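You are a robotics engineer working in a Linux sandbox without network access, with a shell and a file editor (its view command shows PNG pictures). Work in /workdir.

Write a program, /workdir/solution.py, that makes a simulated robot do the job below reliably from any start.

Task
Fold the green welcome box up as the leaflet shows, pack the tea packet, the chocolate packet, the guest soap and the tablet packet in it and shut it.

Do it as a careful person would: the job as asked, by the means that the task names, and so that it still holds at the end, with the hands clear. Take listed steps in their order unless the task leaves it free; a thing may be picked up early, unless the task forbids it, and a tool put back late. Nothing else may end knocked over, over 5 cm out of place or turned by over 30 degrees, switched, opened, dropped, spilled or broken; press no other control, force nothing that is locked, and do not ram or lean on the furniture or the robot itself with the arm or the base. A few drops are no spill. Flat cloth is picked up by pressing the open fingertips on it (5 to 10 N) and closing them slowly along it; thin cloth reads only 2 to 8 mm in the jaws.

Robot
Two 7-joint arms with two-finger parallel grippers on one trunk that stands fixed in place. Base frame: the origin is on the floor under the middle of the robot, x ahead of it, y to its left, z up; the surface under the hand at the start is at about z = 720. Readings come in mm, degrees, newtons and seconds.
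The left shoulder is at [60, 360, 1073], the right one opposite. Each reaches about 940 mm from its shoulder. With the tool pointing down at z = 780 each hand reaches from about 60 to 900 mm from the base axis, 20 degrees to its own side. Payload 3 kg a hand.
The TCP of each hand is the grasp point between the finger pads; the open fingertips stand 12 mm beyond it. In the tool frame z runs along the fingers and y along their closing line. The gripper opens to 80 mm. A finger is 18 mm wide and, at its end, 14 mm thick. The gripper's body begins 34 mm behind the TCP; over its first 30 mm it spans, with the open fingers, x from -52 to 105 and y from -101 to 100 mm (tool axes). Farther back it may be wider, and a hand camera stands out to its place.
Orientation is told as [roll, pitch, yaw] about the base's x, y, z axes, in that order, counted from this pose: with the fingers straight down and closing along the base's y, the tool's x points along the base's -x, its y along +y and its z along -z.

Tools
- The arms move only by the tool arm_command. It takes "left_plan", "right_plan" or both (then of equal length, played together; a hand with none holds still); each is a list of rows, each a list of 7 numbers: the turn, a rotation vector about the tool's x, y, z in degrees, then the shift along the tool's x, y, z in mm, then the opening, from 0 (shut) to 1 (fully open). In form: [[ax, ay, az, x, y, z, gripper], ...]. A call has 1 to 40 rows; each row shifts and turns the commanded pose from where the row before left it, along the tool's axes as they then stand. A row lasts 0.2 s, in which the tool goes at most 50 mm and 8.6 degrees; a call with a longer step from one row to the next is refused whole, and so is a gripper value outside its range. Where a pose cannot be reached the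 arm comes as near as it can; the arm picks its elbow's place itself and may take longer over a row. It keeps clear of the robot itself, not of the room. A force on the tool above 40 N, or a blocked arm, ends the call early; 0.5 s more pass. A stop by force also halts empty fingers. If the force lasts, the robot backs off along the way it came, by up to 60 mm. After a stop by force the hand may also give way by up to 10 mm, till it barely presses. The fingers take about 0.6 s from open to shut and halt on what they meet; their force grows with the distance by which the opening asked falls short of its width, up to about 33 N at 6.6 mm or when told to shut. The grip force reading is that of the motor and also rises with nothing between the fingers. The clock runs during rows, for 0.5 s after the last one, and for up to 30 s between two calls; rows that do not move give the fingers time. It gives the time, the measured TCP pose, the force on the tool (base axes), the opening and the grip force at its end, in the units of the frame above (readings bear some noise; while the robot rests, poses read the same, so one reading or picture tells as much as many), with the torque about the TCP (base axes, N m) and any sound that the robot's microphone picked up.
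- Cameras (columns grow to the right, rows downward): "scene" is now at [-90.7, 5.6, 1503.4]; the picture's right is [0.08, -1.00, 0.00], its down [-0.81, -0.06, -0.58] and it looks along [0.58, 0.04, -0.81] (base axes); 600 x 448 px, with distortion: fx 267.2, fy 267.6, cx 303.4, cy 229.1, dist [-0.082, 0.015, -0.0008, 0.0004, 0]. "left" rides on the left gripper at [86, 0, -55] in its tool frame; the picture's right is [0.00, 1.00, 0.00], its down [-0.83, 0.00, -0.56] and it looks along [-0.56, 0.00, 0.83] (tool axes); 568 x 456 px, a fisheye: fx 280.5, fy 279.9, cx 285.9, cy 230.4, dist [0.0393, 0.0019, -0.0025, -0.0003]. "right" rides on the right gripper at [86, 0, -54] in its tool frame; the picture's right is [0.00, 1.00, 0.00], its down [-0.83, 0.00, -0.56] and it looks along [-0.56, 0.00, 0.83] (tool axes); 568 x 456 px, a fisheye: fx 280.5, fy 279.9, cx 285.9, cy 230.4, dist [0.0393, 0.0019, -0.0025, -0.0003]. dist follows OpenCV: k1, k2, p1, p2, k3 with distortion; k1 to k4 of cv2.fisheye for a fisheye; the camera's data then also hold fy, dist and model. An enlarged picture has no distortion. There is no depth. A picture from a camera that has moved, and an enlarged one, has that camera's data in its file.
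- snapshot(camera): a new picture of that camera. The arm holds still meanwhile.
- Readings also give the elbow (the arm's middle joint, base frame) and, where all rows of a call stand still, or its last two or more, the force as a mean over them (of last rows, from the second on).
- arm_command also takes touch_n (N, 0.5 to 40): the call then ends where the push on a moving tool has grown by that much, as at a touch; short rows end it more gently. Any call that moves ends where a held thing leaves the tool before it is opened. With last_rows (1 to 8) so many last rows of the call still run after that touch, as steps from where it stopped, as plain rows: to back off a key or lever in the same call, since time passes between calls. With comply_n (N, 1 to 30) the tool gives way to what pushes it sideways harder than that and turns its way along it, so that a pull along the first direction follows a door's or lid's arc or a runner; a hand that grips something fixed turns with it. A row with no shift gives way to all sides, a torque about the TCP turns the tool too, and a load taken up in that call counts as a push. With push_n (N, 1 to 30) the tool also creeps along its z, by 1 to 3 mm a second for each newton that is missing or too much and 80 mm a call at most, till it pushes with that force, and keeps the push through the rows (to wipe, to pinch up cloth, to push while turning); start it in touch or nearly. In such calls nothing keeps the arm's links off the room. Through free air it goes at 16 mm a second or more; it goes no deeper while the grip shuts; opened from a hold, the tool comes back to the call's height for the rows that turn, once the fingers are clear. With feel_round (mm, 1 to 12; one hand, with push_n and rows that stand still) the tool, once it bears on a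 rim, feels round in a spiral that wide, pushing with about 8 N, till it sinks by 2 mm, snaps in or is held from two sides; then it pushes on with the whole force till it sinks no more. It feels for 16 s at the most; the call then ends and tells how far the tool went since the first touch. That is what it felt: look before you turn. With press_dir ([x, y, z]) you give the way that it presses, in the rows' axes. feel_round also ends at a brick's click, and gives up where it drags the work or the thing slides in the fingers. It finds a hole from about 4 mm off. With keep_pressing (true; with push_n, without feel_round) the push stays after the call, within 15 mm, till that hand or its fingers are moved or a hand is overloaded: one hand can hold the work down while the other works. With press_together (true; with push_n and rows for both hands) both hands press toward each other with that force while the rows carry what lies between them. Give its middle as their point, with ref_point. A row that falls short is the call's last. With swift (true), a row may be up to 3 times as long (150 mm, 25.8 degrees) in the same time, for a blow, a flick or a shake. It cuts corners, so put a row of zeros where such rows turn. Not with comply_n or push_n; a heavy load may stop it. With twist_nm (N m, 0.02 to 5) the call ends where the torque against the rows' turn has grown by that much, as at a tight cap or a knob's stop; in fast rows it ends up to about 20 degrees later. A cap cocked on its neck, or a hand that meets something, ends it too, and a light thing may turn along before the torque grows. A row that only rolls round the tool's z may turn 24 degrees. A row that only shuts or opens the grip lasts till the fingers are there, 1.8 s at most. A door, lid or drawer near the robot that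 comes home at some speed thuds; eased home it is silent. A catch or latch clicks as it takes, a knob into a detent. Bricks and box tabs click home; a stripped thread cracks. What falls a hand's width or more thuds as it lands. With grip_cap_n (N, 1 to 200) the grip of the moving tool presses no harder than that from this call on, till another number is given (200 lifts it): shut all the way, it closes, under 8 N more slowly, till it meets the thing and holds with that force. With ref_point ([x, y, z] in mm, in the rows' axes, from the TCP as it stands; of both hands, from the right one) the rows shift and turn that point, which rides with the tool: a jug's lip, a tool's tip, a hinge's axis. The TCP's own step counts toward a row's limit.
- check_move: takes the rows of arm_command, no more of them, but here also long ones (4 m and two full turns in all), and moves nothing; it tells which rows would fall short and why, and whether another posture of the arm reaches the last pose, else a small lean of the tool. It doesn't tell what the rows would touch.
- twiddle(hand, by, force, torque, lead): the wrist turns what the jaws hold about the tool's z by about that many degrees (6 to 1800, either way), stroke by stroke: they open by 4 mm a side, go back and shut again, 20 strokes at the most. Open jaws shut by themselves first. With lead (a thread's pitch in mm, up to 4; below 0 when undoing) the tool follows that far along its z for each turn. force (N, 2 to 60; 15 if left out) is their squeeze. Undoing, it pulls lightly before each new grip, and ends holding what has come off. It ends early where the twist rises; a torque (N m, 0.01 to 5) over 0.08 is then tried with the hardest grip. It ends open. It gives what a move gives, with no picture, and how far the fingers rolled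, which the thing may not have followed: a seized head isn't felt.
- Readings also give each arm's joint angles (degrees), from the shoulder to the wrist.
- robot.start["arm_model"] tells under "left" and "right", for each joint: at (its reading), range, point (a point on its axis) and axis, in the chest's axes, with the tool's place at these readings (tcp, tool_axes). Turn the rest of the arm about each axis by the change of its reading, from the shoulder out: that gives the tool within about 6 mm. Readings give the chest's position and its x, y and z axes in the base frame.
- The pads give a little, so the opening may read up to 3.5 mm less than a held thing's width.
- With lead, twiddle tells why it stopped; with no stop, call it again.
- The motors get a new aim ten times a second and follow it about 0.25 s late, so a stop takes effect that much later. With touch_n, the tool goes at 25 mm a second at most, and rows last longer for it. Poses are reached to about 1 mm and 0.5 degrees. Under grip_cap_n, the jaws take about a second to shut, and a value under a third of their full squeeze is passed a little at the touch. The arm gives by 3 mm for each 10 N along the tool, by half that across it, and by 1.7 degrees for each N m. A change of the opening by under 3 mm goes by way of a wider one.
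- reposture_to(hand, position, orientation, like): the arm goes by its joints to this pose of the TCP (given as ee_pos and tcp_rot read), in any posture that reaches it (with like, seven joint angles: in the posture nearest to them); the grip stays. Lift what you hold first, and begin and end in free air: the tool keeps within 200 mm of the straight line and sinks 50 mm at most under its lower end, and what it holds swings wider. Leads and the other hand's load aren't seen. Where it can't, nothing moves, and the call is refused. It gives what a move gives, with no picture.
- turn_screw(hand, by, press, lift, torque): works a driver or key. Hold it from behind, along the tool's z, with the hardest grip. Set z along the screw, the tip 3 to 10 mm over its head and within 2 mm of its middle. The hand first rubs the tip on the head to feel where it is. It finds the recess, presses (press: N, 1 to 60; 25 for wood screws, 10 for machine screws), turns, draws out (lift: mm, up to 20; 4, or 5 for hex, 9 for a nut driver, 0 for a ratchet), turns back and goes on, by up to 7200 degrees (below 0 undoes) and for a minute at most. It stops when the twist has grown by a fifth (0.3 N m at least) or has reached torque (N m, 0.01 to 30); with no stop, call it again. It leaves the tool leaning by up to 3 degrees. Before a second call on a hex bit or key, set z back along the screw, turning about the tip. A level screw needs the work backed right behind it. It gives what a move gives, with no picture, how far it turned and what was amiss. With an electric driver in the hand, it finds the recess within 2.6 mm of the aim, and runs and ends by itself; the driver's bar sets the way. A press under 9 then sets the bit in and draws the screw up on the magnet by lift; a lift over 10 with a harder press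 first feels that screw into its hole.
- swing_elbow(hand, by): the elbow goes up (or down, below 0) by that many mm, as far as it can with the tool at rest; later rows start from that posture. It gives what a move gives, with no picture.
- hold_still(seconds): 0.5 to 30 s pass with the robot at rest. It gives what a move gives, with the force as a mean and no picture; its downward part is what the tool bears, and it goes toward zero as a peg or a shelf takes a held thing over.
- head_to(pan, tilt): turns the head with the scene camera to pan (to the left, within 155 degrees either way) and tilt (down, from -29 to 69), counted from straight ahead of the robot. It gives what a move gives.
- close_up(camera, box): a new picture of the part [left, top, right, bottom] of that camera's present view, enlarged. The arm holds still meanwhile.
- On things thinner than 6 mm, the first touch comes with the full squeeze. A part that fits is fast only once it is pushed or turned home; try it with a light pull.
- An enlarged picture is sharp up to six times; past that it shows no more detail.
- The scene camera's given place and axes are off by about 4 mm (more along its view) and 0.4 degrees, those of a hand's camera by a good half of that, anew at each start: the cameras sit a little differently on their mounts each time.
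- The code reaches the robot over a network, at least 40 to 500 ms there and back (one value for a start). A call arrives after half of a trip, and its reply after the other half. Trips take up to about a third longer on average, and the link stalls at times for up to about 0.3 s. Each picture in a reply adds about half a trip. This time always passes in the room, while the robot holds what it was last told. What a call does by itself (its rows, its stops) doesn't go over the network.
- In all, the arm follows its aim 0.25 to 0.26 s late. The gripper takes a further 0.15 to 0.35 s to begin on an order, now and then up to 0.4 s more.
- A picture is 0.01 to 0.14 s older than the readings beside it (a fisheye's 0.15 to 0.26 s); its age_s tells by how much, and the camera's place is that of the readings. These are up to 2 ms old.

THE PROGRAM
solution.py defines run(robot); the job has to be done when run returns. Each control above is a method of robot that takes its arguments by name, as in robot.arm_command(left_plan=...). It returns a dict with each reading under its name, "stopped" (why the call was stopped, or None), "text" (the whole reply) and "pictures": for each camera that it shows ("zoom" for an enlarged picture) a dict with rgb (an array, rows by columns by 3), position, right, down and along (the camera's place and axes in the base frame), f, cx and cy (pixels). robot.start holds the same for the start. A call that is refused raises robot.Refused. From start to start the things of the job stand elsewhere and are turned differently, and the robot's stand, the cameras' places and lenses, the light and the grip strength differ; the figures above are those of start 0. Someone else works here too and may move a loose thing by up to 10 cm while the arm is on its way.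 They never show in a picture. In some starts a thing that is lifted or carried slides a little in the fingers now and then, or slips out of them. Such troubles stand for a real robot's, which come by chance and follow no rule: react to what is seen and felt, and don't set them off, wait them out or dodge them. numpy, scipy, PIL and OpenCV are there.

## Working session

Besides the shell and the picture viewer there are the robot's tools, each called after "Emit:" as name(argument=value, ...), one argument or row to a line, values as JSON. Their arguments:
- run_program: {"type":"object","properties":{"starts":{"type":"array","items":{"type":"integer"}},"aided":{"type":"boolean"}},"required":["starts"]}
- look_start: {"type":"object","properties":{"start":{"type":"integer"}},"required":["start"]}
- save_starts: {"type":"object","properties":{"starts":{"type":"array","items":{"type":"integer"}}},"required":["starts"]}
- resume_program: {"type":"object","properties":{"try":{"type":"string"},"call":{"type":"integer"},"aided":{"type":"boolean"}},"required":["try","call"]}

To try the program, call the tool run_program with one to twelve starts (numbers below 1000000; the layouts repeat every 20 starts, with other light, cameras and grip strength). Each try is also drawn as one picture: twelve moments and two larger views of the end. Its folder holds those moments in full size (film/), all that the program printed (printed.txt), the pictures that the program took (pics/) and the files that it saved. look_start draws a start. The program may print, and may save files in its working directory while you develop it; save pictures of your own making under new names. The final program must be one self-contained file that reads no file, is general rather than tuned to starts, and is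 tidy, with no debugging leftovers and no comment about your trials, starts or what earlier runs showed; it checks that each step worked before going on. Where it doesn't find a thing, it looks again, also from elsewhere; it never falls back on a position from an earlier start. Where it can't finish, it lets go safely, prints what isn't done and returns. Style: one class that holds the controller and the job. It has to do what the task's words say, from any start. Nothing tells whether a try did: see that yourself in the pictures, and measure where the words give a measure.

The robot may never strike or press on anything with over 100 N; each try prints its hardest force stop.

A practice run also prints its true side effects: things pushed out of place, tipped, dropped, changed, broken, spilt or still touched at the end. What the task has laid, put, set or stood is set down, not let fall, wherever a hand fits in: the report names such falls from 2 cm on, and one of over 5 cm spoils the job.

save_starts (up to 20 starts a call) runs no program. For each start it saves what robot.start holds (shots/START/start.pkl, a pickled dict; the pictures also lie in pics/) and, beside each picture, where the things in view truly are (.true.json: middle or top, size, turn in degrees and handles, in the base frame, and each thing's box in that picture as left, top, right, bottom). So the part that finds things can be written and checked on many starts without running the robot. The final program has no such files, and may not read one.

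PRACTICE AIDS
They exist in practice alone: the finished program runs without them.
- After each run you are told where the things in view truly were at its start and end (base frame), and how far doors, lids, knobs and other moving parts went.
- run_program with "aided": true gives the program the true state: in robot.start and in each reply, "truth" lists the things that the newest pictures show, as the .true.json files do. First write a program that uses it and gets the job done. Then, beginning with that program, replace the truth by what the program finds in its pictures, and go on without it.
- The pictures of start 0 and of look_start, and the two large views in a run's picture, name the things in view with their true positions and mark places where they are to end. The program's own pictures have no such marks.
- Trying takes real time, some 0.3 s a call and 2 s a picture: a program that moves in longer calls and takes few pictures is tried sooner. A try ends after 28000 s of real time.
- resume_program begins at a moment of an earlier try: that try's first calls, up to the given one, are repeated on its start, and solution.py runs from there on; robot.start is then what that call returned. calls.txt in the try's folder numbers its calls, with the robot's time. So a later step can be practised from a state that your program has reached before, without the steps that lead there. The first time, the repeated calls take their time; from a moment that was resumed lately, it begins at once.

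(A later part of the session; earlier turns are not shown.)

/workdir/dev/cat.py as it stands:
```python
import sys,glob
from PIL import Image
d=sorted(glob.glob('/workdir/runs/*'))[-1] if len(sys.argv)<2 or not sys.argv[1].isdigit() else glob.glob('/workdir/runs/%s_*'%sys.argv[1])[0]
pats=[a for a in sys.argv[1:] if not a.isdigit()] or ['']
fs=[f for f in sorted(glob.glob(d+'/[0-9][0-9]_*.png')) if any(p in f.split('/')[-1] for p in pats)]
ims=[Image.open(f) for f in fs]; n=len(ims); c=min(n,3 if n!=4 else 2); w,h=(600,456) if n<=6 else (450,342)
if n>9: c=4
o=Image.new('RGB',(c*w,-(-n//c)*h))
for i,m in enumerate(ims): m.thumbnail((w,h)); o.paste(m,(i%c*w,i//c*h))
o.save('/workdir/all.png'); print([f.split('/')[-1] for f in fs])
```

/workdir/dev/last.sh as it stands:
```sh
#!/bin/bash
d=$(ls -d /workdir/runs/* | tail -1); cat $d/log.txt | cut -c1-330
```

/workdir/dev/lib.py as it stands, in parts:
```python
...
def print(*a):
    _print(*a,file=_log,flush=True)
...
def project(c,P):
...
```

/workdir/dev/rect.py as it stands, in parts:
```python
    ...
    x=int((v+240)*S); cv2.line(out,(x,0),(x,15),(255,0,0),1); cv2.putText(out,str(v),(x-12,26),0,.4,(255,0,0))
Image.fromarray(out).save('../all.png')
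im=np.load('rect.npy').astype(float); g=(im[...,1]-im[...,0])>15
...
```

```bash
cd /workdir/dev; ./last.sh; python3 cat.py
```

```text
repost right [-60.6, 7.0, 60.0, 126.7, 7.6, 80.3, -186.2] [ 0.4 -0.2 -0.3] 
   J [-11.1, 52.5, 48.1, 93.1, -10.5, 68.6, -148.2] [ -11.   52.   48.   94.  -11.   68. -148.] elbow [353.0, -353.0, 1220.5]
   t715.0 bawa:91 frwa:90 leinwa:93 leliwi:87 lewato:86 li:42 riinwa:96 riliwi:88 riouwa:90 riwato:83 (470.0, 1.0, 721.0, -90.0, 0)
repost left [25.7, -20.8, -24.2, 158.7, -20.6, 26.7, 19.0] [ 0.3 -0.5  0.6] 
   J [36.1, 1.8, 8.4, 146.9, -28.3, 22.7, 70.2] [ 42.   2.   3. 147. -28.  23.  70.] elbow [127.6, 299.3, 1385.0]
t725.0 (50, 65, 42) l [391.8  22.8 845.6] err[-0.3 -0.2  1.8] 0.5d F[-1.3 -0.9  1.7] g24.1 
   t725.0 bawa:91 frwa:90 leliwi:88 lewato:86 li:50 riinwa:96 riliwi:88 riouwa:90 riwato:83 tufl:61 (470.0, 1.0, 721.0, -90.0, 0)
t726.5 (53, 80, 42) l [395.4  22.1 829.6] err[-0.1 -0.9  1.5] 0.6d F[-1.9  0.1  1.1] g24.1 
   t726.5 bawa:91 frwa:90 leliwi:88 lewato:86 li:54 riinwa:96 riliwi:88 riouwa:90 riwato:83 tufl:74 (472.0, 1.0, 721.0, -90.0, 0)
t728.1 (56, 102, 40) l [406.5  22.3 815.1] err[-1.  -0.7  0.6] 0.5d F[-3.5  0.1  2. ] g24.1 
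   t728.1 bawa:91 frwa:90 leliwi:88 lewato:86 li:57 riinwa:96 riliwi:88 riouwa:90 riwato:83 tufl:98 (472.0, 1.0, 721.0, -90.0, 0)
t729.3 (58, 112, 39) l [411.7  22.3 811.2] err[-1.9 -0.7  1.6] 0.5d F[-4.5 -0.4  1.8] g24.1 
   t729.3 bawa:91 frwa:90 leinwa:93 leliwi:88 lewato:86 li:58 riinwa:96 riliwi:88 riwato:83 tufl:108 (472.0, 1.0, 721.0, -90.0, 0)
t730.6 (62, 113, 38) l [412.2  22.1 805.1] err[-1.  -0.9  1.7] 0.5d F[-2.9 -0.8  1.2] g24.0 
   t730.6 bawa:91 frwa:90 leinwa:93 leliwi:88 lewato:86 li:60 riinwa:96 riliwi:88 riwato:83 tufl:110 (472.0, 1.0, 721.0, -90.0, 0)
t731.8 (66, 112, 38) l [410.5  22.  798.3] err[-1.3 -1.   1.9] 0.5d F[-3.8 -0.3  2. ] g24.0 
   t731.8 bawa:91 frwa:90 leinwa:93 leliwi:88 leouwa:90 lewato:86 li:64 riinwa:96 riliwi:88 tufl:109 (472.0, 1.0, 721.0, -90.0, 0)
t733.0 (-52, 62, 5) l [407.8  22.5 795.1] err[-0.2 -0.5  1.9] 0.3d F[-2.4 -0.9  0.9] g24.0 
   t733.0 bawa:91 frwa:90 leinwa:93 leliwi:88 leouwa:90 lewato:86 li:55 riinwa:96 riliwi:88 tufl:104 (472.0, 1.0, 721.0, -90.0, 0)
t734.3 (-61, 60, 3) l [398.6  22.  794. ] err[-0.8 -1.   2.5] 0.4d F[-1.6 -0.3  0.7] g24.0 
   t734.3 bawa:91 frwa:90 leinwa:93 leliwi:88 lewato:86 li:56 riinwa:96 riliwi:88 riwato:83 tufl:93 (472.0, 1.0, 721.0, -90.0, 0)
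t735.7 (-62, 45, 0) l [397.9  22.4 780.3] err[-1.1 -0.6  3.3] 0.5d F[-4.1  0.5  3.7] g23.9 
   t735.7 bawa:91 frwa:90 leinwa:93 leliwi:88 lewato:86 li:65 riinwa:96 riliwi:88 riwato:83 tufl:91 (473.0, 1.0, 721.0, -91.0, 0)
t737.1 (-62, 30, 0) l [398.3  22.2 764.4] err[-0.7 -0.8  2.4] 0.5d F[-2.7  2.2  2.8] g23.8 
   t737.1 bawa:91 frwa:91 leinwa:93 leliwi:88 leouwa:90 lewato:86 li:73 riinwa:96 riliwi:88 tufl:90 (473.0, 1.0, 721.0, -91.0, 0)
t738.4 (-62, 19, 0) l [397.6  21.9 757.5] err[-1.4 -1.1  6.5] 0.9d F[-6.4  0.1 12.6] g23.9 
   t738.4 bawa:91 frwa:91 leinwa:93 leliwi:89 leouwa:90 lewato:86 li:76 riinwa:96 riliwi:89 tufl:87 (473.0, 1.0, 721.0, -91.0, 0)
   t743.8 bawa:91 frwa:91 leliwi:88 lewato:86 li:47 riinwa:96 riliwi:88 riouwa:90 riwato:83 tufl:68 (472.0, 1.0, 721.0, -90.0, 0)
   t749.4 bawa:91 frwa:91 leliwi:88 lewato:86 li:47 riinwa:96 riliwi:88 riouwa:90 riwato:83 tufl:68 (472.0, 1.0, 721.0, -90.0, 0)
['01_end.png']
```

Emit:
resume_program(
  try="076_start0",
  call=350,
  aided=true,
)

```text
start 0: the program ran to its end; ended at 770 s after 26 calls; force stops 2, the hardest at 46 N; side effects: none; picture: runs/078_start0/film.png
truly, at the start (base frame, mm): green welcome box middle [365.0, 25.0, 721.0], turned -89.0 degrees; tea packet middle [620.0, 201.0, 731.0], turned 140.0 degrees; green welcome box inside top [369.0, 25.0, 723.0], turned -89.0 degrees; chocolate packet middle [545.0, 311.0, 728.0], turned -176.0 degrees; guest soap middle [633.0, -224.0, 729.0], turned -53.0 degrees; tablet packet middle [533.0, -238.0, 729.0], turned 161.0 degrees; green welcome box right lid wing middle [539.0, -80.0, 721.0], turned to 0.0 degrees (shut 90.0, open 0.0); green welcome box right back ear middle [453.0, -93.0, 721.0], turned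 to 0.0 degrees (shut 90.0, open 0.0); welcome box leaflet middle [800.0, -64.0, 853.0], turned -91.0 degrees; green welcome box right inner wall middle [370.0, -169.0, 721.0], turned to 0.0 degrees (shut 90.0, open 0.0); green welcome box left back ear middle [447.0, 147.0, 721.0], turned to 0.0 degrees (shut 90.0, open 0.0); green welcome box right wall top middle [369.0, -136.0, 721.0], turned to 0.0 degrees (shut 90.0, open 0.0); green welcome box left lid wing middle [533.0, 138.0, 721.0], turned to 0.0 degrees (shut 90.0, open 0.0); green welcome box left inner wall middle [360.0, 218.0, 721.0], turned to 0.0 degrees (shut 90.0, open 0.0); green welcome box left wall top middle [361.0, 185.0, 721.0], turned to 0.0 degrees (shut 90.0, open 0.0); green welcome box right outer wall middle [368.0, -103.0, 721.0], turned to -0.0 degrees (shut 90.0, open 0.0)
truly, at the end (base frame, mm): green welcome box middle [471.0, 2.0, 721.0], turned -90.0 degrees; tea packet middle [469.0, 34.0, 734.0], turned 180.0 degrees; green welcome box inside top [475.0, 2.0, 723.0], turned -90.0 degrees; chocolate packet middle [470.0, 39.0, 753.0], turned 179.0 degrees; guest soap middle [468.0, -38.0, 732.0], turned -2.0 degrees; tablet packet middle [477.0, -39.0, 751.0], turned -179.0 degrees; green welcome box right wall top middle [470.0, -93.0, 781.0], turned to 82.8 degrees (shut 90.0, open 0.0); green welcome box left wall top middle [472.0, 97.0, 781.0], turned to 86.2 degrees (shut 90.0, open 0.0); green welcome box right outer wall middle [470.0, -97.0, 751.0], turned to 89.6 degrees (shut 90.0, open 0.0); green welcome box left outer wall middle [472.0, 100.0, 751.0], turned to 89.5 degrees (shut 90.0, open 0.0); green welcome box right lid wing middle [470.0, -86.0, 758.0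], turned to 88.9 degrees (shut 90.0, open 0.0); green welcome box right inner wall middle [470.0, -90.0, 752.0], turned to 96.5 degrees (shut 90.0, open 0.0); green welcome box right back ear middle [501.0, -94.0, 749.0], turned to 89.5 degrees (shut 90.0, open 0.0); green welcome box left lid wing middle [472.0, 89.0, 758.0], turned to 88.9 degrees (shut 90.0, open 0.0); green welcome box right front ear middle [438.0, -93.0, 750.0], turned to 89.5 degrees (shut 90.0, open 0.0); green welcome box left inner wall middle [472.0, 93.0, 752.0], turned to 93.1 degrees (shut 90.0, open 0.0)
truly, parts that move: green welcome box right lid wing turns from 90 (shut) to 0 (open) degrees: 0 at the start, 0 to 129.9 on the way, 88.9 at the end; green welcome box right back ear turns from 90 (shut) to 0 (open) degrees: 0 at the start, -4.5 to 133.9 on the way, 89.5 at the end; green welcome box right inner wall turns from 90 (shut) to 0 (open) degrees: 0 at the start, 0 to 96.9 on the way, 96.5 at the end; green welcome box left back ear turns from 90 (shut) to 0 (open) degrees: 0 at the start, -1.2 to 131.4 on the way, 89.5 at the end; green welcome box right wall top turns from 90 (shut) to 0 (open) degrees: 0 at the start, -0.8 to 99.5 on the way, 82.8 at the end; green welcome box left lid wing turns from 90 (shut) to 0 (open) degrees: 0 at the start, -1.2 to 132.1 on the way, 88.9 at the end; green welcome box left inner wall turns from 90 (shut) to 0 (open) degrees: 0 at the start, 0 to 107.4 on the way, 93.1 at the end; green welcome box left wall top turns from 90 (shut) to 0 (open) degrees: 0 at the start, -0.6 to 99.3 on the way, 86.2 at the end
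```

```bash
cd /workdir/dev; ls ../runs | tail -3
```

```text
075_start0
076_start0
078_start0
```

```bash
cd /workdir/dev; ./last.sh; python3 cat.py
```

```text
repost left [35.9, -22.5, -37.9, 157.5, 16.5, 29.4, -0.8] [-0.1 -0.5  0.1] 
   J [63.5, 3.8, -13.6, 145.7, 42.5, 8.0, 23.8] [ 69.   3. -19. 146.  42.   8.  24.] elbow [121.6, 278.1, 1383.8]
t724.6 (50, 65) l [411.9  -7.3 870.5] err[1.6 0.4 1.6] 0.5d F[-1.  -1.1 -0.1] g79.5 
   t724.6 bawa:91 frwa:90 lebaea:90 li:52 ribaea:90 riinwa:96 riliwi:88 riouwa:90 riwato:83 tufl:57 (470.0, 2.0, 721.0, -90.0, 0)
t726.0 (53, 80) l [412.4  -7.4 854.1] err[ 0.4  0.3 -0. ] 0.5d F[-2.4 -0.9  3. ] g79.5 
   t726.0 bawa:91 frwa:90 lebaea:90 li:57 ribaea:90 riinwa:96 riliwi:88 riouwa:90 riwato:83 tufl:71 (472.0, 1.0, 721.0, -90.0, 0)
t727.7 (56, 104) l [420.6  -7.3 840. ] err[-1.2  0.4  0.7] 0.8d F[-5.7  0.1  2.8] g79.7 
   t727.7 bawa:91 frwa:90 lebaea:90 li:60 ribaea:90 riinwa:96 riliwi:88 riouwa:90 riwato:83 tufl:97 (473.0, 1.0, 721.0, -91.0, 0)
t728.9 (58, 114) l [425.1  -7.5 836.2] err[-0.8  0.2  2. ] 0.6d F[-5.9 -0.9  4.3] g79.7 
   t728.9 bawa:91 frwa:90 leliwi:88 li:55 ribaea:90 riinwa:96 riliwi:88 riouwa:90 riwato:83 tufl:108 (473.0, 1.0, 721.0, -91.0, 0)
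t730.1 (63, 116) l [424.4  -8.1 827.2] err[-0.6 -0.4  1.8] 0.7d F[-6.1 -0.6  3.4] g79.8 
   t730.1 bawa:91 frwa:90 leliwi:88 li:61 ribaea:90 riinwa:96 riliwi:88 riouwa:90 riwato:83 tufl:110 (474.0, 1.0, 721.0, -91.0, 0)
t731.4 (69, 114) l [422.   -8.2 816.7] err[-0.5 -0.5  1.8] 0.7d F[-5.2  0.2  2. ] g79.8 
   t731.4 bawa:91 frwa:90 li:67 ribaea:90 rifrea:90 riinwa:96 riliwi:88 riouwa:90 riwato:83 tufl:109 (474.0, 1.0, 721.0, -91.0, 0)
t732.6 (69, 21) l [414.5  -6.2 817.3] err[ 1.8 -0.6  1.4] 0.2d F[-0.4  0.4 -0.4] g79.4 
   t732.6 bawa:91 frwa:90 li:67 ribaea:90 rifrea:90 riinwa:96 riliwi:88 riouwa:90 riwato:83 tufl:104 (471.0, 2.0, 721.0, -90.0, 0)
t733.9 (70, 29) l [408.9  -7.5 816.1] err[1.4 0.3 2. ] 0.3d F[ 0.6 -0.4  1.5] g79.7 
   t733.9 bawa:91 frwa:90 li:68 ribaea:90 rifrea:90 riinwa:96 riliwi:88 riouwa:90 riwato:83 tufl:104 (471.0, 2.0, 721.0, -90.0, 0)
t735.1 (76, 29) l [406.4  -7.8 805. ] err[ 2.2 -0.   1.8] 0.5d F[-1.6  0.3  2.7] g79.7 
   t735.1 bawa:91 frwa:90 li:74 ribaea:90 rifrea:90 riinwa:96 riliwi:88 riouwa:90 riwato:83 tufl:102 (471.0, 2.0, 721.0, -90.0, 0)
t736.6 (83, 29) l [403.9  -7.7 792.4] err[2.2 0.1 2.4] 0.4d F[0.8 0.5 1.6] g80.0 
   t736.6 bawa:91 frwa:90 li:80 ribaea:90 rifrea:90 riinwa:96 riliwi:89 riouwa:90 riwato:83 tufl:98 (471.0, 2.0, 721.0, -90.0, 0)
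t738.0 (90, 29) l [402.9  -7.8 778.4] err[ 2.  -0.   1.7] 0.4d F[-0.4 -0.3  1.8] g79.8 
   t738.0 bawa:91 frwa:89 li:88 ribaea:90 rifrea:90 riinwa:96 riliwi:89 riouwa:90 riwato:83 tufl:92 (471.0, 2.0, 721.0, -90.0, 0)
t739.2 (90, 29, -4) l [403.1  -8.  775.2] err[ 2.2 -0.2  2.5] 0.4d F[-0.2 -0.4  2. ] g79.8 
   t739.2 bawa:91 frwa:89 li:90 ribaea:90 rifrea:90 riinwa:96 riliwi:89 riouwa:90 riwato:83 tufl:90 (471.0, 2.0, 721.0, -90.0, 0)
   t745.7 bawa:91 frwa:89 lebaea:90 li:90 ribaea:90 riinwa:96 riliwi:89 riouwa:90 riwato:83 tufl:90 (471.0, 2.0, 721.0, -90.0, 0)
   t751.3 bawa:91 frwa:89 lebaea:90 li:90 ribaea:90 riinwa:96 riliwi:89 riouwa:90 riwato:83 tufl:90 (471.0, 2.0, 721.0, -90.0, 0)
   t769.7 leinwa:93 leliwi:89 leouwa:90 lewato:86 ribaea:90 rifrea:90 riinwa:96 riliwi:89 riouwa:90 riwato:83 (471.0, 2.0, 721.0, -90.0, 0)
['01_end.png']
```

View /workdir/all.png

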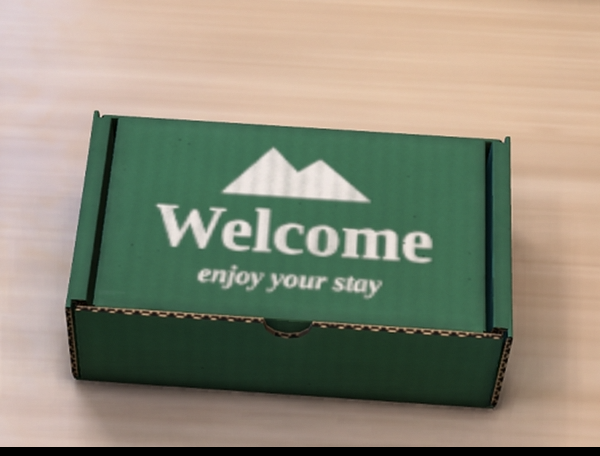

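```bash
cd /workdir; ls shots/3 shots/3/pics; python3 - <<'E'
import json,pickle
t=json.load(open('shots/3/pics/000_scene.true.json')); 
for x in (t if isinstance(t,list) else t['things'])[:30]: print({k:v for k,v in x.items()})
s=pickle.load(open('shots/3/start.pkl','rb')); print(s.keys()); print({k:v for k,v in s['pictures']['left'].items() if k!='rgb'})
E
```

```text
shots/3:
pics
start.pkl

shots/3/pics:
000_left.json
000_left.png
000_left.true.json
000_right.json
000_right.png
000_right.true.json
000_scene.json
000_scene.png
000_scene.true.json
{'name': 'green welcome box', 'centre': [447.0, 24.0, 721.0], 'size': [196.0, 113.0, 3.0], 'yaw': -6.0, 'tilt': 0, 'foot_top_z': [720.0, 723.0], 'box': [269, 225, 308, 275]}
{'name': 'tea packet', 'centre': [718.0, 220.0, 731.0], 'size': [70.0, 50.0, 22.0], 'yaw': 105.0, 'tilt': 0, 'foot_top_z': [720.0, 742.0], 'box': [229, 183, 249, 199]}
{'name': 'green welcome box inside', 'top': [448.0, 28.0, 723.0], 'size': [152.0, 86.0], 'yaw': -6.0}
{'name': 'chocolate packet', 'centre': [698.0, 352.0, 728.0], 'size': [80.0, 42.0, 17.0], 'yaw': 2.0, 'tilt': 0, 'foot_top_z': [720.0, 737.0], 'box': [197, 188, 210, 205]}
{'name': 'guest soap', 'centre': [469.0, -322.0, 729.0], 'size': [62.0, 40.0, 19.0], 'yaw': 5.0, 'tilt': 0, 'foot_top_z': [720.0, 739.0], 'box': [382, 230, 400, 248]}
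{'name': 'tablet packet', 'centre': [593.0, -278.0, 729.0], 'size': [78.0, 34.0, 18.0], 'yaw': 77.0, 'tilt': 0, 'foot_top_z': [720.0, 738.0], 'box': [360, 206, 383, 219]}
{'name': 'green welcome box lid', 'centre': [465.0, 194.0, 721.0], 'moves': 'turns', 'axis': [0.99, -0.1, 0.0], 'pivot': [459.0, 139.0, 721.0], 'now': -0.0, 'shut_open': [90.0, 0.0], 'box': [217, 225, 259, 269]}
{'name': 'green welcome box tuck flap', 'centre': [473.0, 274.0, 721.0], 'handles': [[475.0, 292.0, 721.0]], 'moves': 'turns', 'axis': [0.99, -0.1, 0.0], 'pivot': [471.0, 248.0, 721.0], 'now': -0.0, 'shut_open': [90.0, 0.0], 'box': [203, 225, 229, 266]}
{'name': 'green welcome box right lid wing', 'centre': [573.0, 183.0, 721.0], 'handles': [[595.0, 193.0, 721.0]], 'moves': 'turns', 'axis': [-0.1, -0.99, 0.0], 'pivot': [551.0, 183.0, 721.0], 'now': 0.0, 'shut_open': [90.0, 0.0], 'box': [231, 214, 258, 226]}
{'name': 'green welcome box back wall', 'centre': [456.0, 110.0, 721.0], 'moves': 'turns', 'axis': [0.99, -0.1, 0.0], 'pivot': [453.0, 81.0, 721.0], 'now': -0.0, 'shut_open': [90.0, 0.0], 'box': [249, 225, 276, 272]}
{'name': 'green welcome box left lid wing', 'centre': [357.0, 206.0, 721.0], 'handles': [[338.0, 220.0, 721.0]], 'moves': 'turns', 'axis': [0.1, 0.99, 0.0], 'pivot': [378.0, 201.0, 721.0], 'now': 0.0, 'shut_open': [90.0, 0.0], 'box': [219, 266, 250, 282]}
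{'name': 'green welcome box right back ear', 'centre': [575.0, 96.0, 721.0], 'handles': [[594.0, 90.0, 721.0]], 'moves': 'turns', 'axis': [-0.1, -0.99, 0.0], 'pivot': [551.0, 101.0, 721.0], 'now': 0.0, 'shut_open': [90.0, 0.0], 'box': [260, 213, 277, 225]}
{'name': 'green welcome box right front ear', 'centre': [558.0, -72.0, 721.0], 'handles': [[578.0, -70.0, 721.0]], 'moves': 'turns', 'axis': [-0.1, -0.99, 0.0], 'pivot': [533.0, -72.0, 721.0], 'now': -0.0, 'shut_open': [90.0, 0.0], 'box': [309, 216, 325, 228]}
{'name': 'green welcome box left back ear', 'centre': [337.0, 121.0, 721.0], 'handles': [[317.0, 119.0, 721.0]], 'moves': 'turns', 'axis': [0.1, 0.99, 0.0], 'pivot': [362.0, 120.0, 721.0], 'now': 0.0, 'shut_open': [90.0, 0.0], 'box': [249, 271, 268, 288]}
{'name': 'green welcome box front wall', 'centre': [439.0, -61.0, 721.0], 'moves': 'turns', 'axis': [-0.99, 0.1, 0.0], 'pivot': [442.0, -32.0, 721.0], 'now': 0.0, 'shut_open': [90.0, 0.0], 'box': [304, 227, 325, 276]}
{'name': 'green welcome box right outer wall', 'centre': [575.0, 11.0, 721.0], 'moves': 'turns', 'axis': [-0.1, -0.99, 0.0], 'pivot': [545.0, 14.0, 721.0], 'now': -0.0, 'shut_open': [90.0, 0.0], 'box': [276, 212, 310, 226]}
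dict_keys(['stopped', 'text', 't', 'left_ee_pos', 'left_tcp_rot', 'left_force', 'left_wrist_torque', 'left_grip_width', 'left_finger_force', 'left_joint angles', 'left_elbow', 'right_ee_pos', 'right_tcp_rot', 'right_force', 'right_wrist_torque', 'right_grip_width', 'right_finger_force', 'right_joint angles', 'right_elbow', 'chest position', 'chest axes', 'head pan, tilt', 'pictures', 'arm_model'])
{'position': array([ 399. ,  195.5, 1024.7]), 'right': array([ 3.1e-03,  1.0e+00, -5.0e-04]), 'down': array([ 0.8275, -0.0023,  0.5615]), 'along': array([ 0.5615, -0.0022, -0.8275]), 'f': 280.5, 'cx': 285.9, 'cy': 230.4, 'fy': 279.9, 'dist': array([ 0.0393,  0.0019, -0.0025, -0.0003]), 'model': 'fisheye', 'age_s': 0.216}
```

```bash
cd /workdir/dev; cat > map.py <<'E'
import pickle,json,cv2,numpy as np
from lib import *
from PIL import Image
ims=[]
for n in range(20):
    s=pickle.load(open(f'../shots/{n}/start.pkl','rb')); c=s['pictures']['scene']
    xs=np.arange(1000,150,-2.5); ys=np.arange(560,-560,-2.5); X,Y=np.meshgrid(xs,ys,indexing='ij')
    q=project(c,np.c_[X.ravel(),Y.ravel(),np.full(X.size,720)]).astype(np.float32).reshape(*X.shape,2)
    im=cv2.remap(c['rgb'],q[...,0],q[...,1],cv2.INTER_CUBIC).copy()
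    px=lambda x,y:(int((560-y)/2.5),int((1000-x)/2.5))
    for x in (300,400,500,600,700): cv2.line(im,px(x,560),px(x,520),(255,0,0),1)
    cv2.circle(im,px(465,0),2,(255,0,0),-1)
    T={}
    for cam in ('scene','left','right'):
        t=json.load(open(f'../shots/{n}/pics/000_{cam}.true.json'))
        for x in (t if isinstance(t,list) else t['things']): T[x['name']]=x
    for k,x in T.items():
        if 'packet' in k or 'soap' in k or 'leaflet' in k:
            r=cv2.boxPoints((tuple(x['centre'][:2]),tuple(x['size'][:2]),x['yaw'])); cv2.polylines(im,[np.array([px(*p) for p in r])],True,(255,0,255),1)
    cv2.putText(im,str(n),(5,20),0,.7,(255,255,0),2); ims.append(im)
    l=T.get('welcome box leaflet'); print(n,s['head pan, tilt'],c['position'],s['left_ee_pos'],s['right_ee_pos'],l and (l['centre'],l['yaw']),T['green welcome box']['foot_top_z'])
Image.fromarray(np.vstack([np.hstack(ims[i:i+4]) for i in range(0,20,4)])).save('../all.png')
E
python3 map.py
```

```text
0 [4.3, 54.4] [ -90.7    5.6 1503.4] [477.6, 215.4, 1058.6] [573.0, -228.4, 987.8] ([800.0, -64.0, 853.0], -91.0) [720.0, 723.0]
1 [-0.3, 55.2] [ -91.4   -0.4 1502.4] [552.1, 281.8, 958.1] [561.1, -121.9, 1003.8] ([769.0, -225.0, 853.0], -104.0) [720.0, 723.0]
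2 [5.2, 54.0] [ -90.4    6.7 1503.9] [462.3, 286.1, 1022.4] [630.5, -138.4, 1036.2] ([794.0, -136.0, 853.0], -86.0) [720.0, 723.0]
3 [-1.8, 51.8] [ -87.9   -2.5 1506.7] [485.0, 195.3, 969.8] [565.9, -176.6, 986.3] None [720.0, 723.0]
4 [-5.6, 51.4] [ -87.9   -7.5 1507.3] [553.6, 163.9, 957.3] [471.2, -225.3, 977.2] None [720.0, 723.0]
5 [2.1, 50.7] [ -86.9    2.8 1508.2] [469.2, 263.9, 1054.2] [539.5, -146.6, 1049.7] None [720.0, 723.0]
6 [3.2, 51.6] [ -87.8    4.2 1507. ] [594.3, 275.7, 962.0] [660.2, -196.7, 1004.1] ([834.0, -119.0, 853.0], -89.0) [720.0, 723.0]
7 [4.7, 48.7] [ -85.2    6.5 1511. ] [525.8, 347.6, 983.1] [513.0, -152.8, 986.5] None [720.0, 723.0]
8 [0.7, 53.0] [ -89.2    0.8 1505.2] [593.6, 177.2, 972.6] [611.1, -243.8, 1011.0] ([870.0, -160.0, 853.0], -89.0) [720.0, 723.0]
9 [3.8, 53.9] [ -90.2    4.9 1504. ] [678.7, 135.2, 1053.6] [561.9, -292.4, 1043.9] None [720.0, 723.0]
10 [4.9, 53.5] [ -89.9    6.3 1504.5] [554.7, 345.8, 954.3] [534.0, -85.5, 1020.1] None [720.0, 723.0]
11 [0.0, 52.1] [ -88.2    0.  1506.4] [591.8, 282.2, 1012.0] [566.3, -176.2, 983.9] None [720.0, 723.0]
12 [2.3, 48.7] [ -85.1    3.2 1511. ] [509.4, 277.9, 1015.3] [519.6, -141.0, 1010.8] None [720.0, 723.0]
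13 [1.8, 49.8] [ -86.1    2.5 1509.5] [544.5, 186.2, 1046.2] [527.4, -262.7, 1029.6] None [720.0, 723.0]
14 [-2.7, 50.5] [ -86.8   -3.6 1508.6] [587.0, 250.9, 1054.1] [644.4, -221.7, 970.0] ([915.0, -136.0, 853.0], -89.0) [720.0, 723.0]
15 [7.7, 53.5] [ -90.3   10.  1504.6] [430.6, 296.1, 1003.9] [493.3, -148.5, 977.8] None [720.0, 723.0]
16 [8.4, 51.5] [ -88.5   11.2 1507.1] [556.7, 307.3, 1042.0] [654.0, -219.5, 976.2] ([859.0, -94.0, 853.0], -91.0) [720.0, 723.0]
17 [-6.2, 51.9] [ -88.5   -8.3 1506.6] [544.4, 183.6, 953.1] [514.0, -236.9, 981.0] None [720.0, 723.0]
18 [9.9, 50.0] [ -87.3   13.4 1509.2] [447.6, 290.4, 1017.6] [505.1, -144.6, 1002.8] None [720.0, 723.0]
19 [-4.5, 52.7] [ -89.1   -5.9 1505.5] [499.2, 153.3, 958.8] [503.3, -324.5, 955.8] None [720.0, 723.0]
```

View /workdir/all.png

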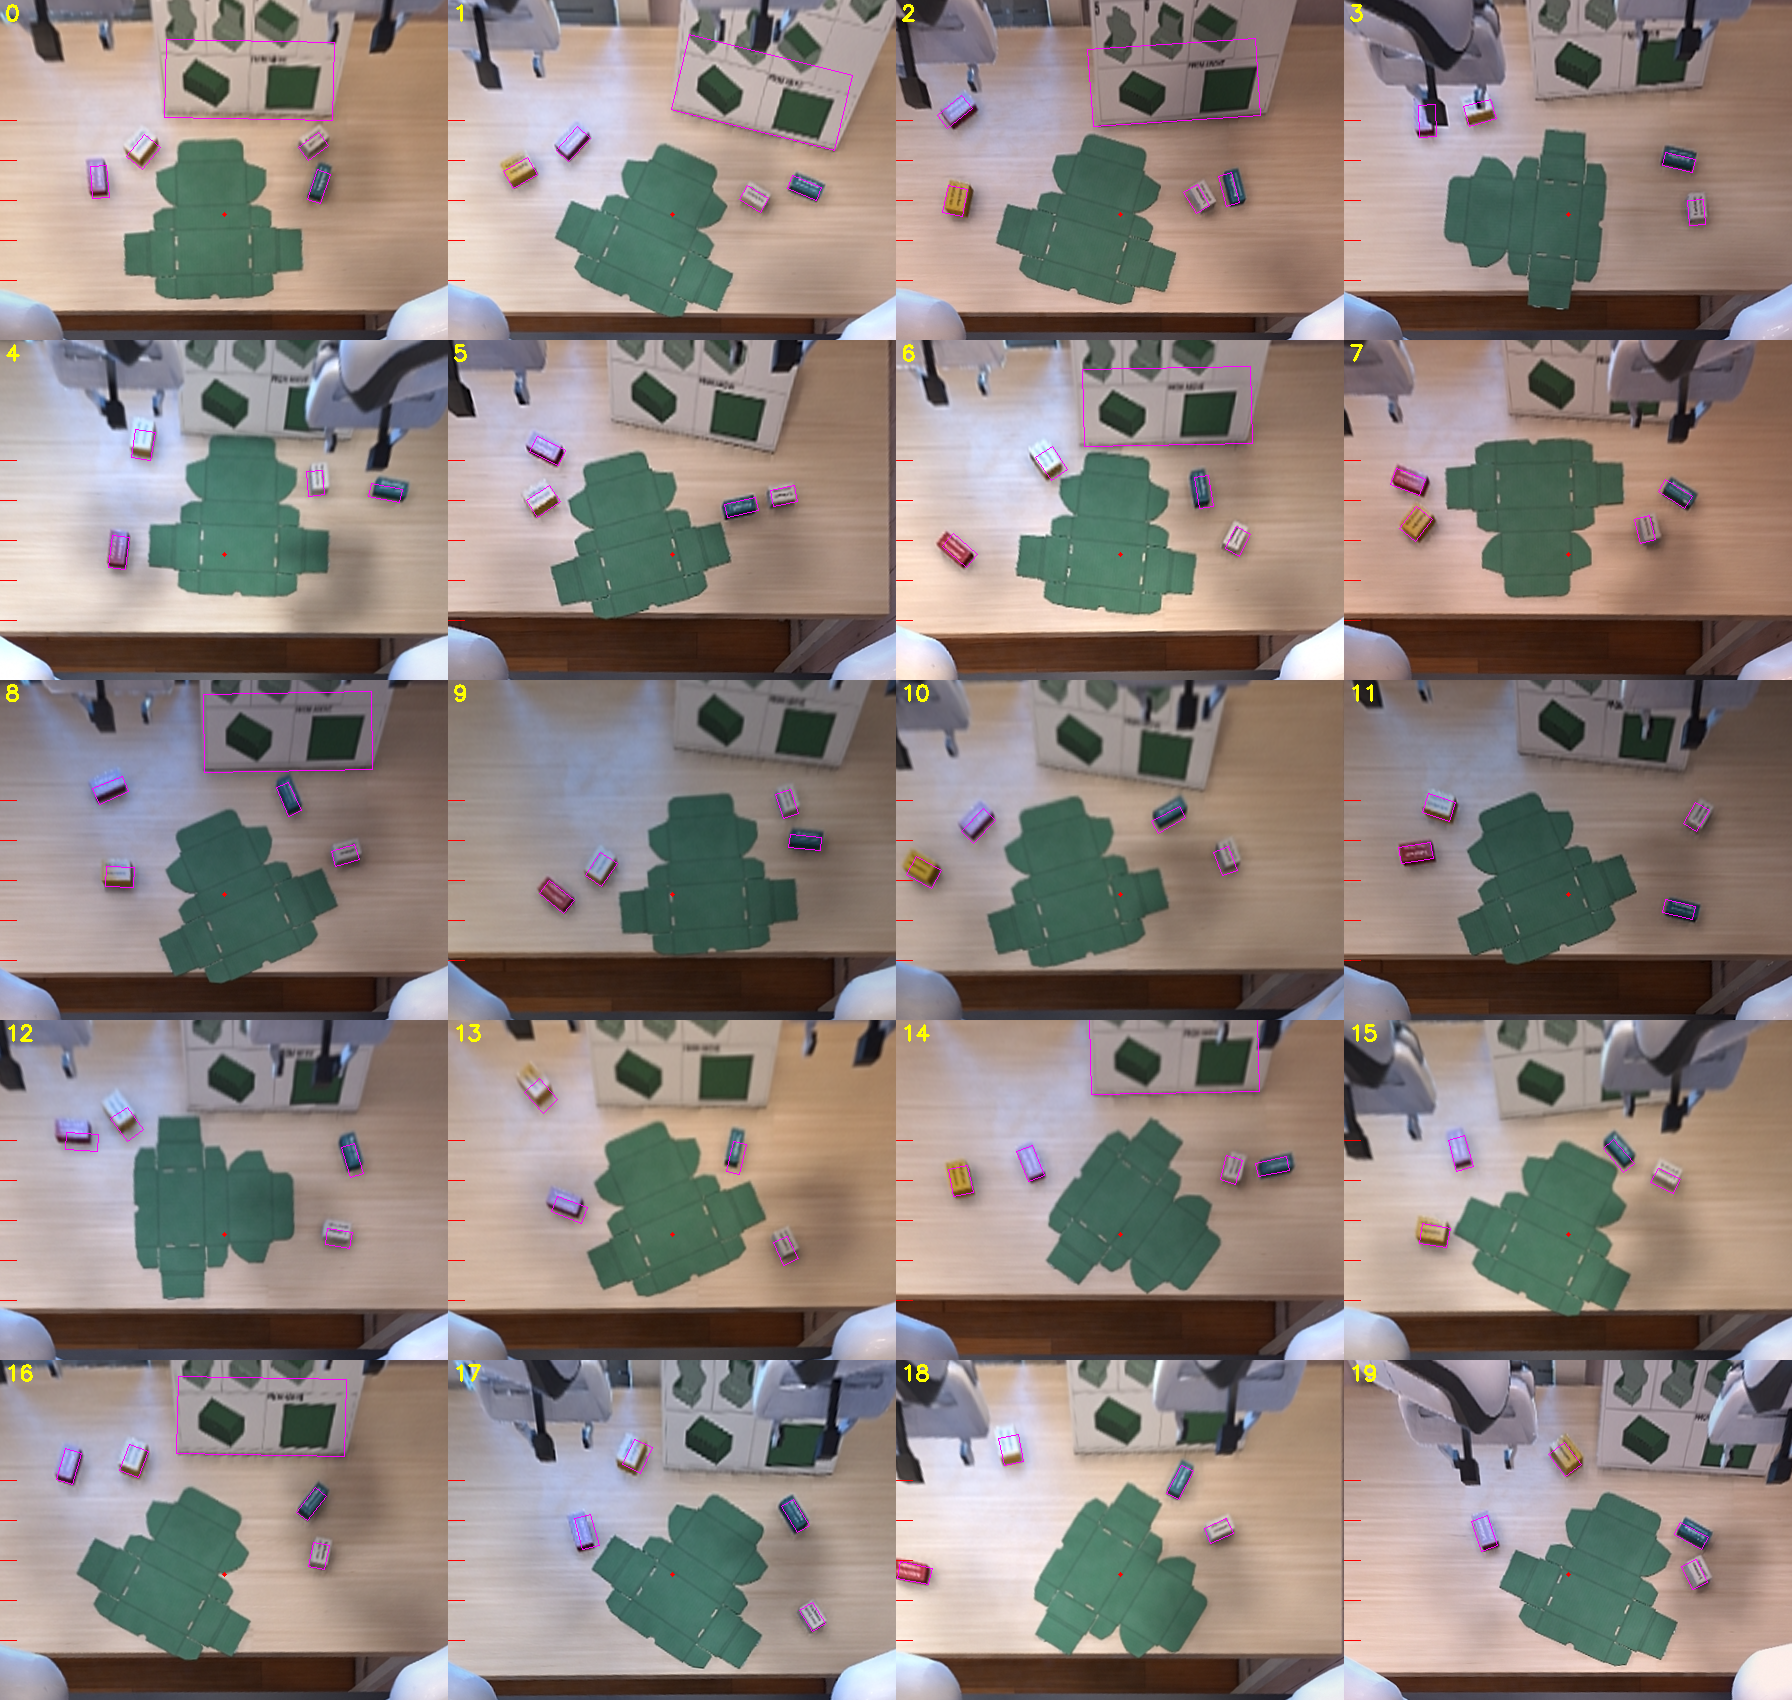

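```bash
cd /workdir; ls; ls dev; cat dev/mk.sh dev/last.sh; wc -l dev/*.py | tail -80
```

```text
__pycache__
all.png
dev
pics
runs
shots
solution.py
start0
arm0.py
cat.py
common.py
e1.py
e10.py
e11.py
e12.py
e13.py
e14.py
e15.py
e16.py
e17.py
e18.py
e19.py
e2.py
e20.py
e21.py
e22.py
e23.py
e24.py
e25.py
e26.py
e27.py
e28.py
e29.py
e3.py
e30.py
e31.py
e32.py
e33.py
e34.py
e35.py
e36.py
e37.py
e38.py
e39.py
e4.py
e40.py
e41.py
e42.py
e43.py
e44.py
e45.py
e46.py
e47.py
e5.py
e6.py
e7.py
e8.py
e9.py
geo.py
geom.py
kin.py
last.sh
lib.py
map.py
mk.sh
ov.py
poses.npy
rect.npy
rect.py
sheet.py
steps.py
t1.py
t10.py
t11.py
t12.py
t13.py
t14.py
t2.py
t3.py
t4.py
t5.py
t6.py
t7.py
t8.py
t9.py
#!/bin/bash
cd /workdir/dev; cat lib.py kin.py arm0.py "$@" > ../solution.py; python3 -m py_compile ../solution.py
#!/bin/bash
d=$(ls -d /workdir/runs/* | tail -1); cat $d/log.txt | cut -c1-330
     1 dev/arm0.py
    10 dev/cat.py
    90 dev/common.py
    28 dev/e1.py
    25 dev/e10.py
    19 dev/e11.py
    30 dev/e12.py
    31 dev/e13.py
    13 dev/e14.py
    11 dev/e15.py
    14 dev/e16.py
    11 dev/e17.py
    13 dev/e18.py
    32 dev/e19.py
    26 dev/e2.py
    18 dev/e20.py
    24 dev/e21.py
    22 dev/e22.py
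    22 dev/e23.py
    17 dev/e24.py
    21 dev/e25.py
    14 dev/e26.py
    11 dev/e27.py
    20 dev/e28.py
    23 dev/e29.py
    21 dev/e3.py
    13 dev/e30.py
    11 dev/e31.py
     3 dev/e32.py
    11 dev/e33.py
    13 dev/e34.py
    21 dev/e35.py
    13 dev/e36.py
     9 dev/e37.py
    11 dev/e38.py
    14 dev/e39.py
    16 dev/e4.py
    15 dev/e40.py
     7 dev/e41.py
     8 dev/e42.py
     8 dev/e43.py
    16 dev/e44.py
     6 dev/e45.py
     4 dev/e46.py
     5 dev/e47.py
    22 dev/e5.py
    31 dev/e6.py
    39 dev/e7.py
    31 dev/e8.py
    35 dev/e9.py
    22 dev/geo.py
    46 dev/geom.py
    25 dev/kin.py
   105 dev/lib.py
    22 dev/map.py
    17 dev/ov.py
    24 dev/rect.py
    15 dev/sheet.py
   253 dev/steps.py
    15 dev/t1.py
     9 dev/t10.py
    10 dev/t11.py
    40 dev/t12.py
    10 dev/t13.py
    11 dev/t14.py
    19 dev/t2.py
    13 dev/t3.py
    14 dev/t4.py
    16 dev/t5.py
    26 dev/t6.py
    13 dev/t7.py
     8 dev/t8.py
    17 dev/t9.py
  1679 total
```

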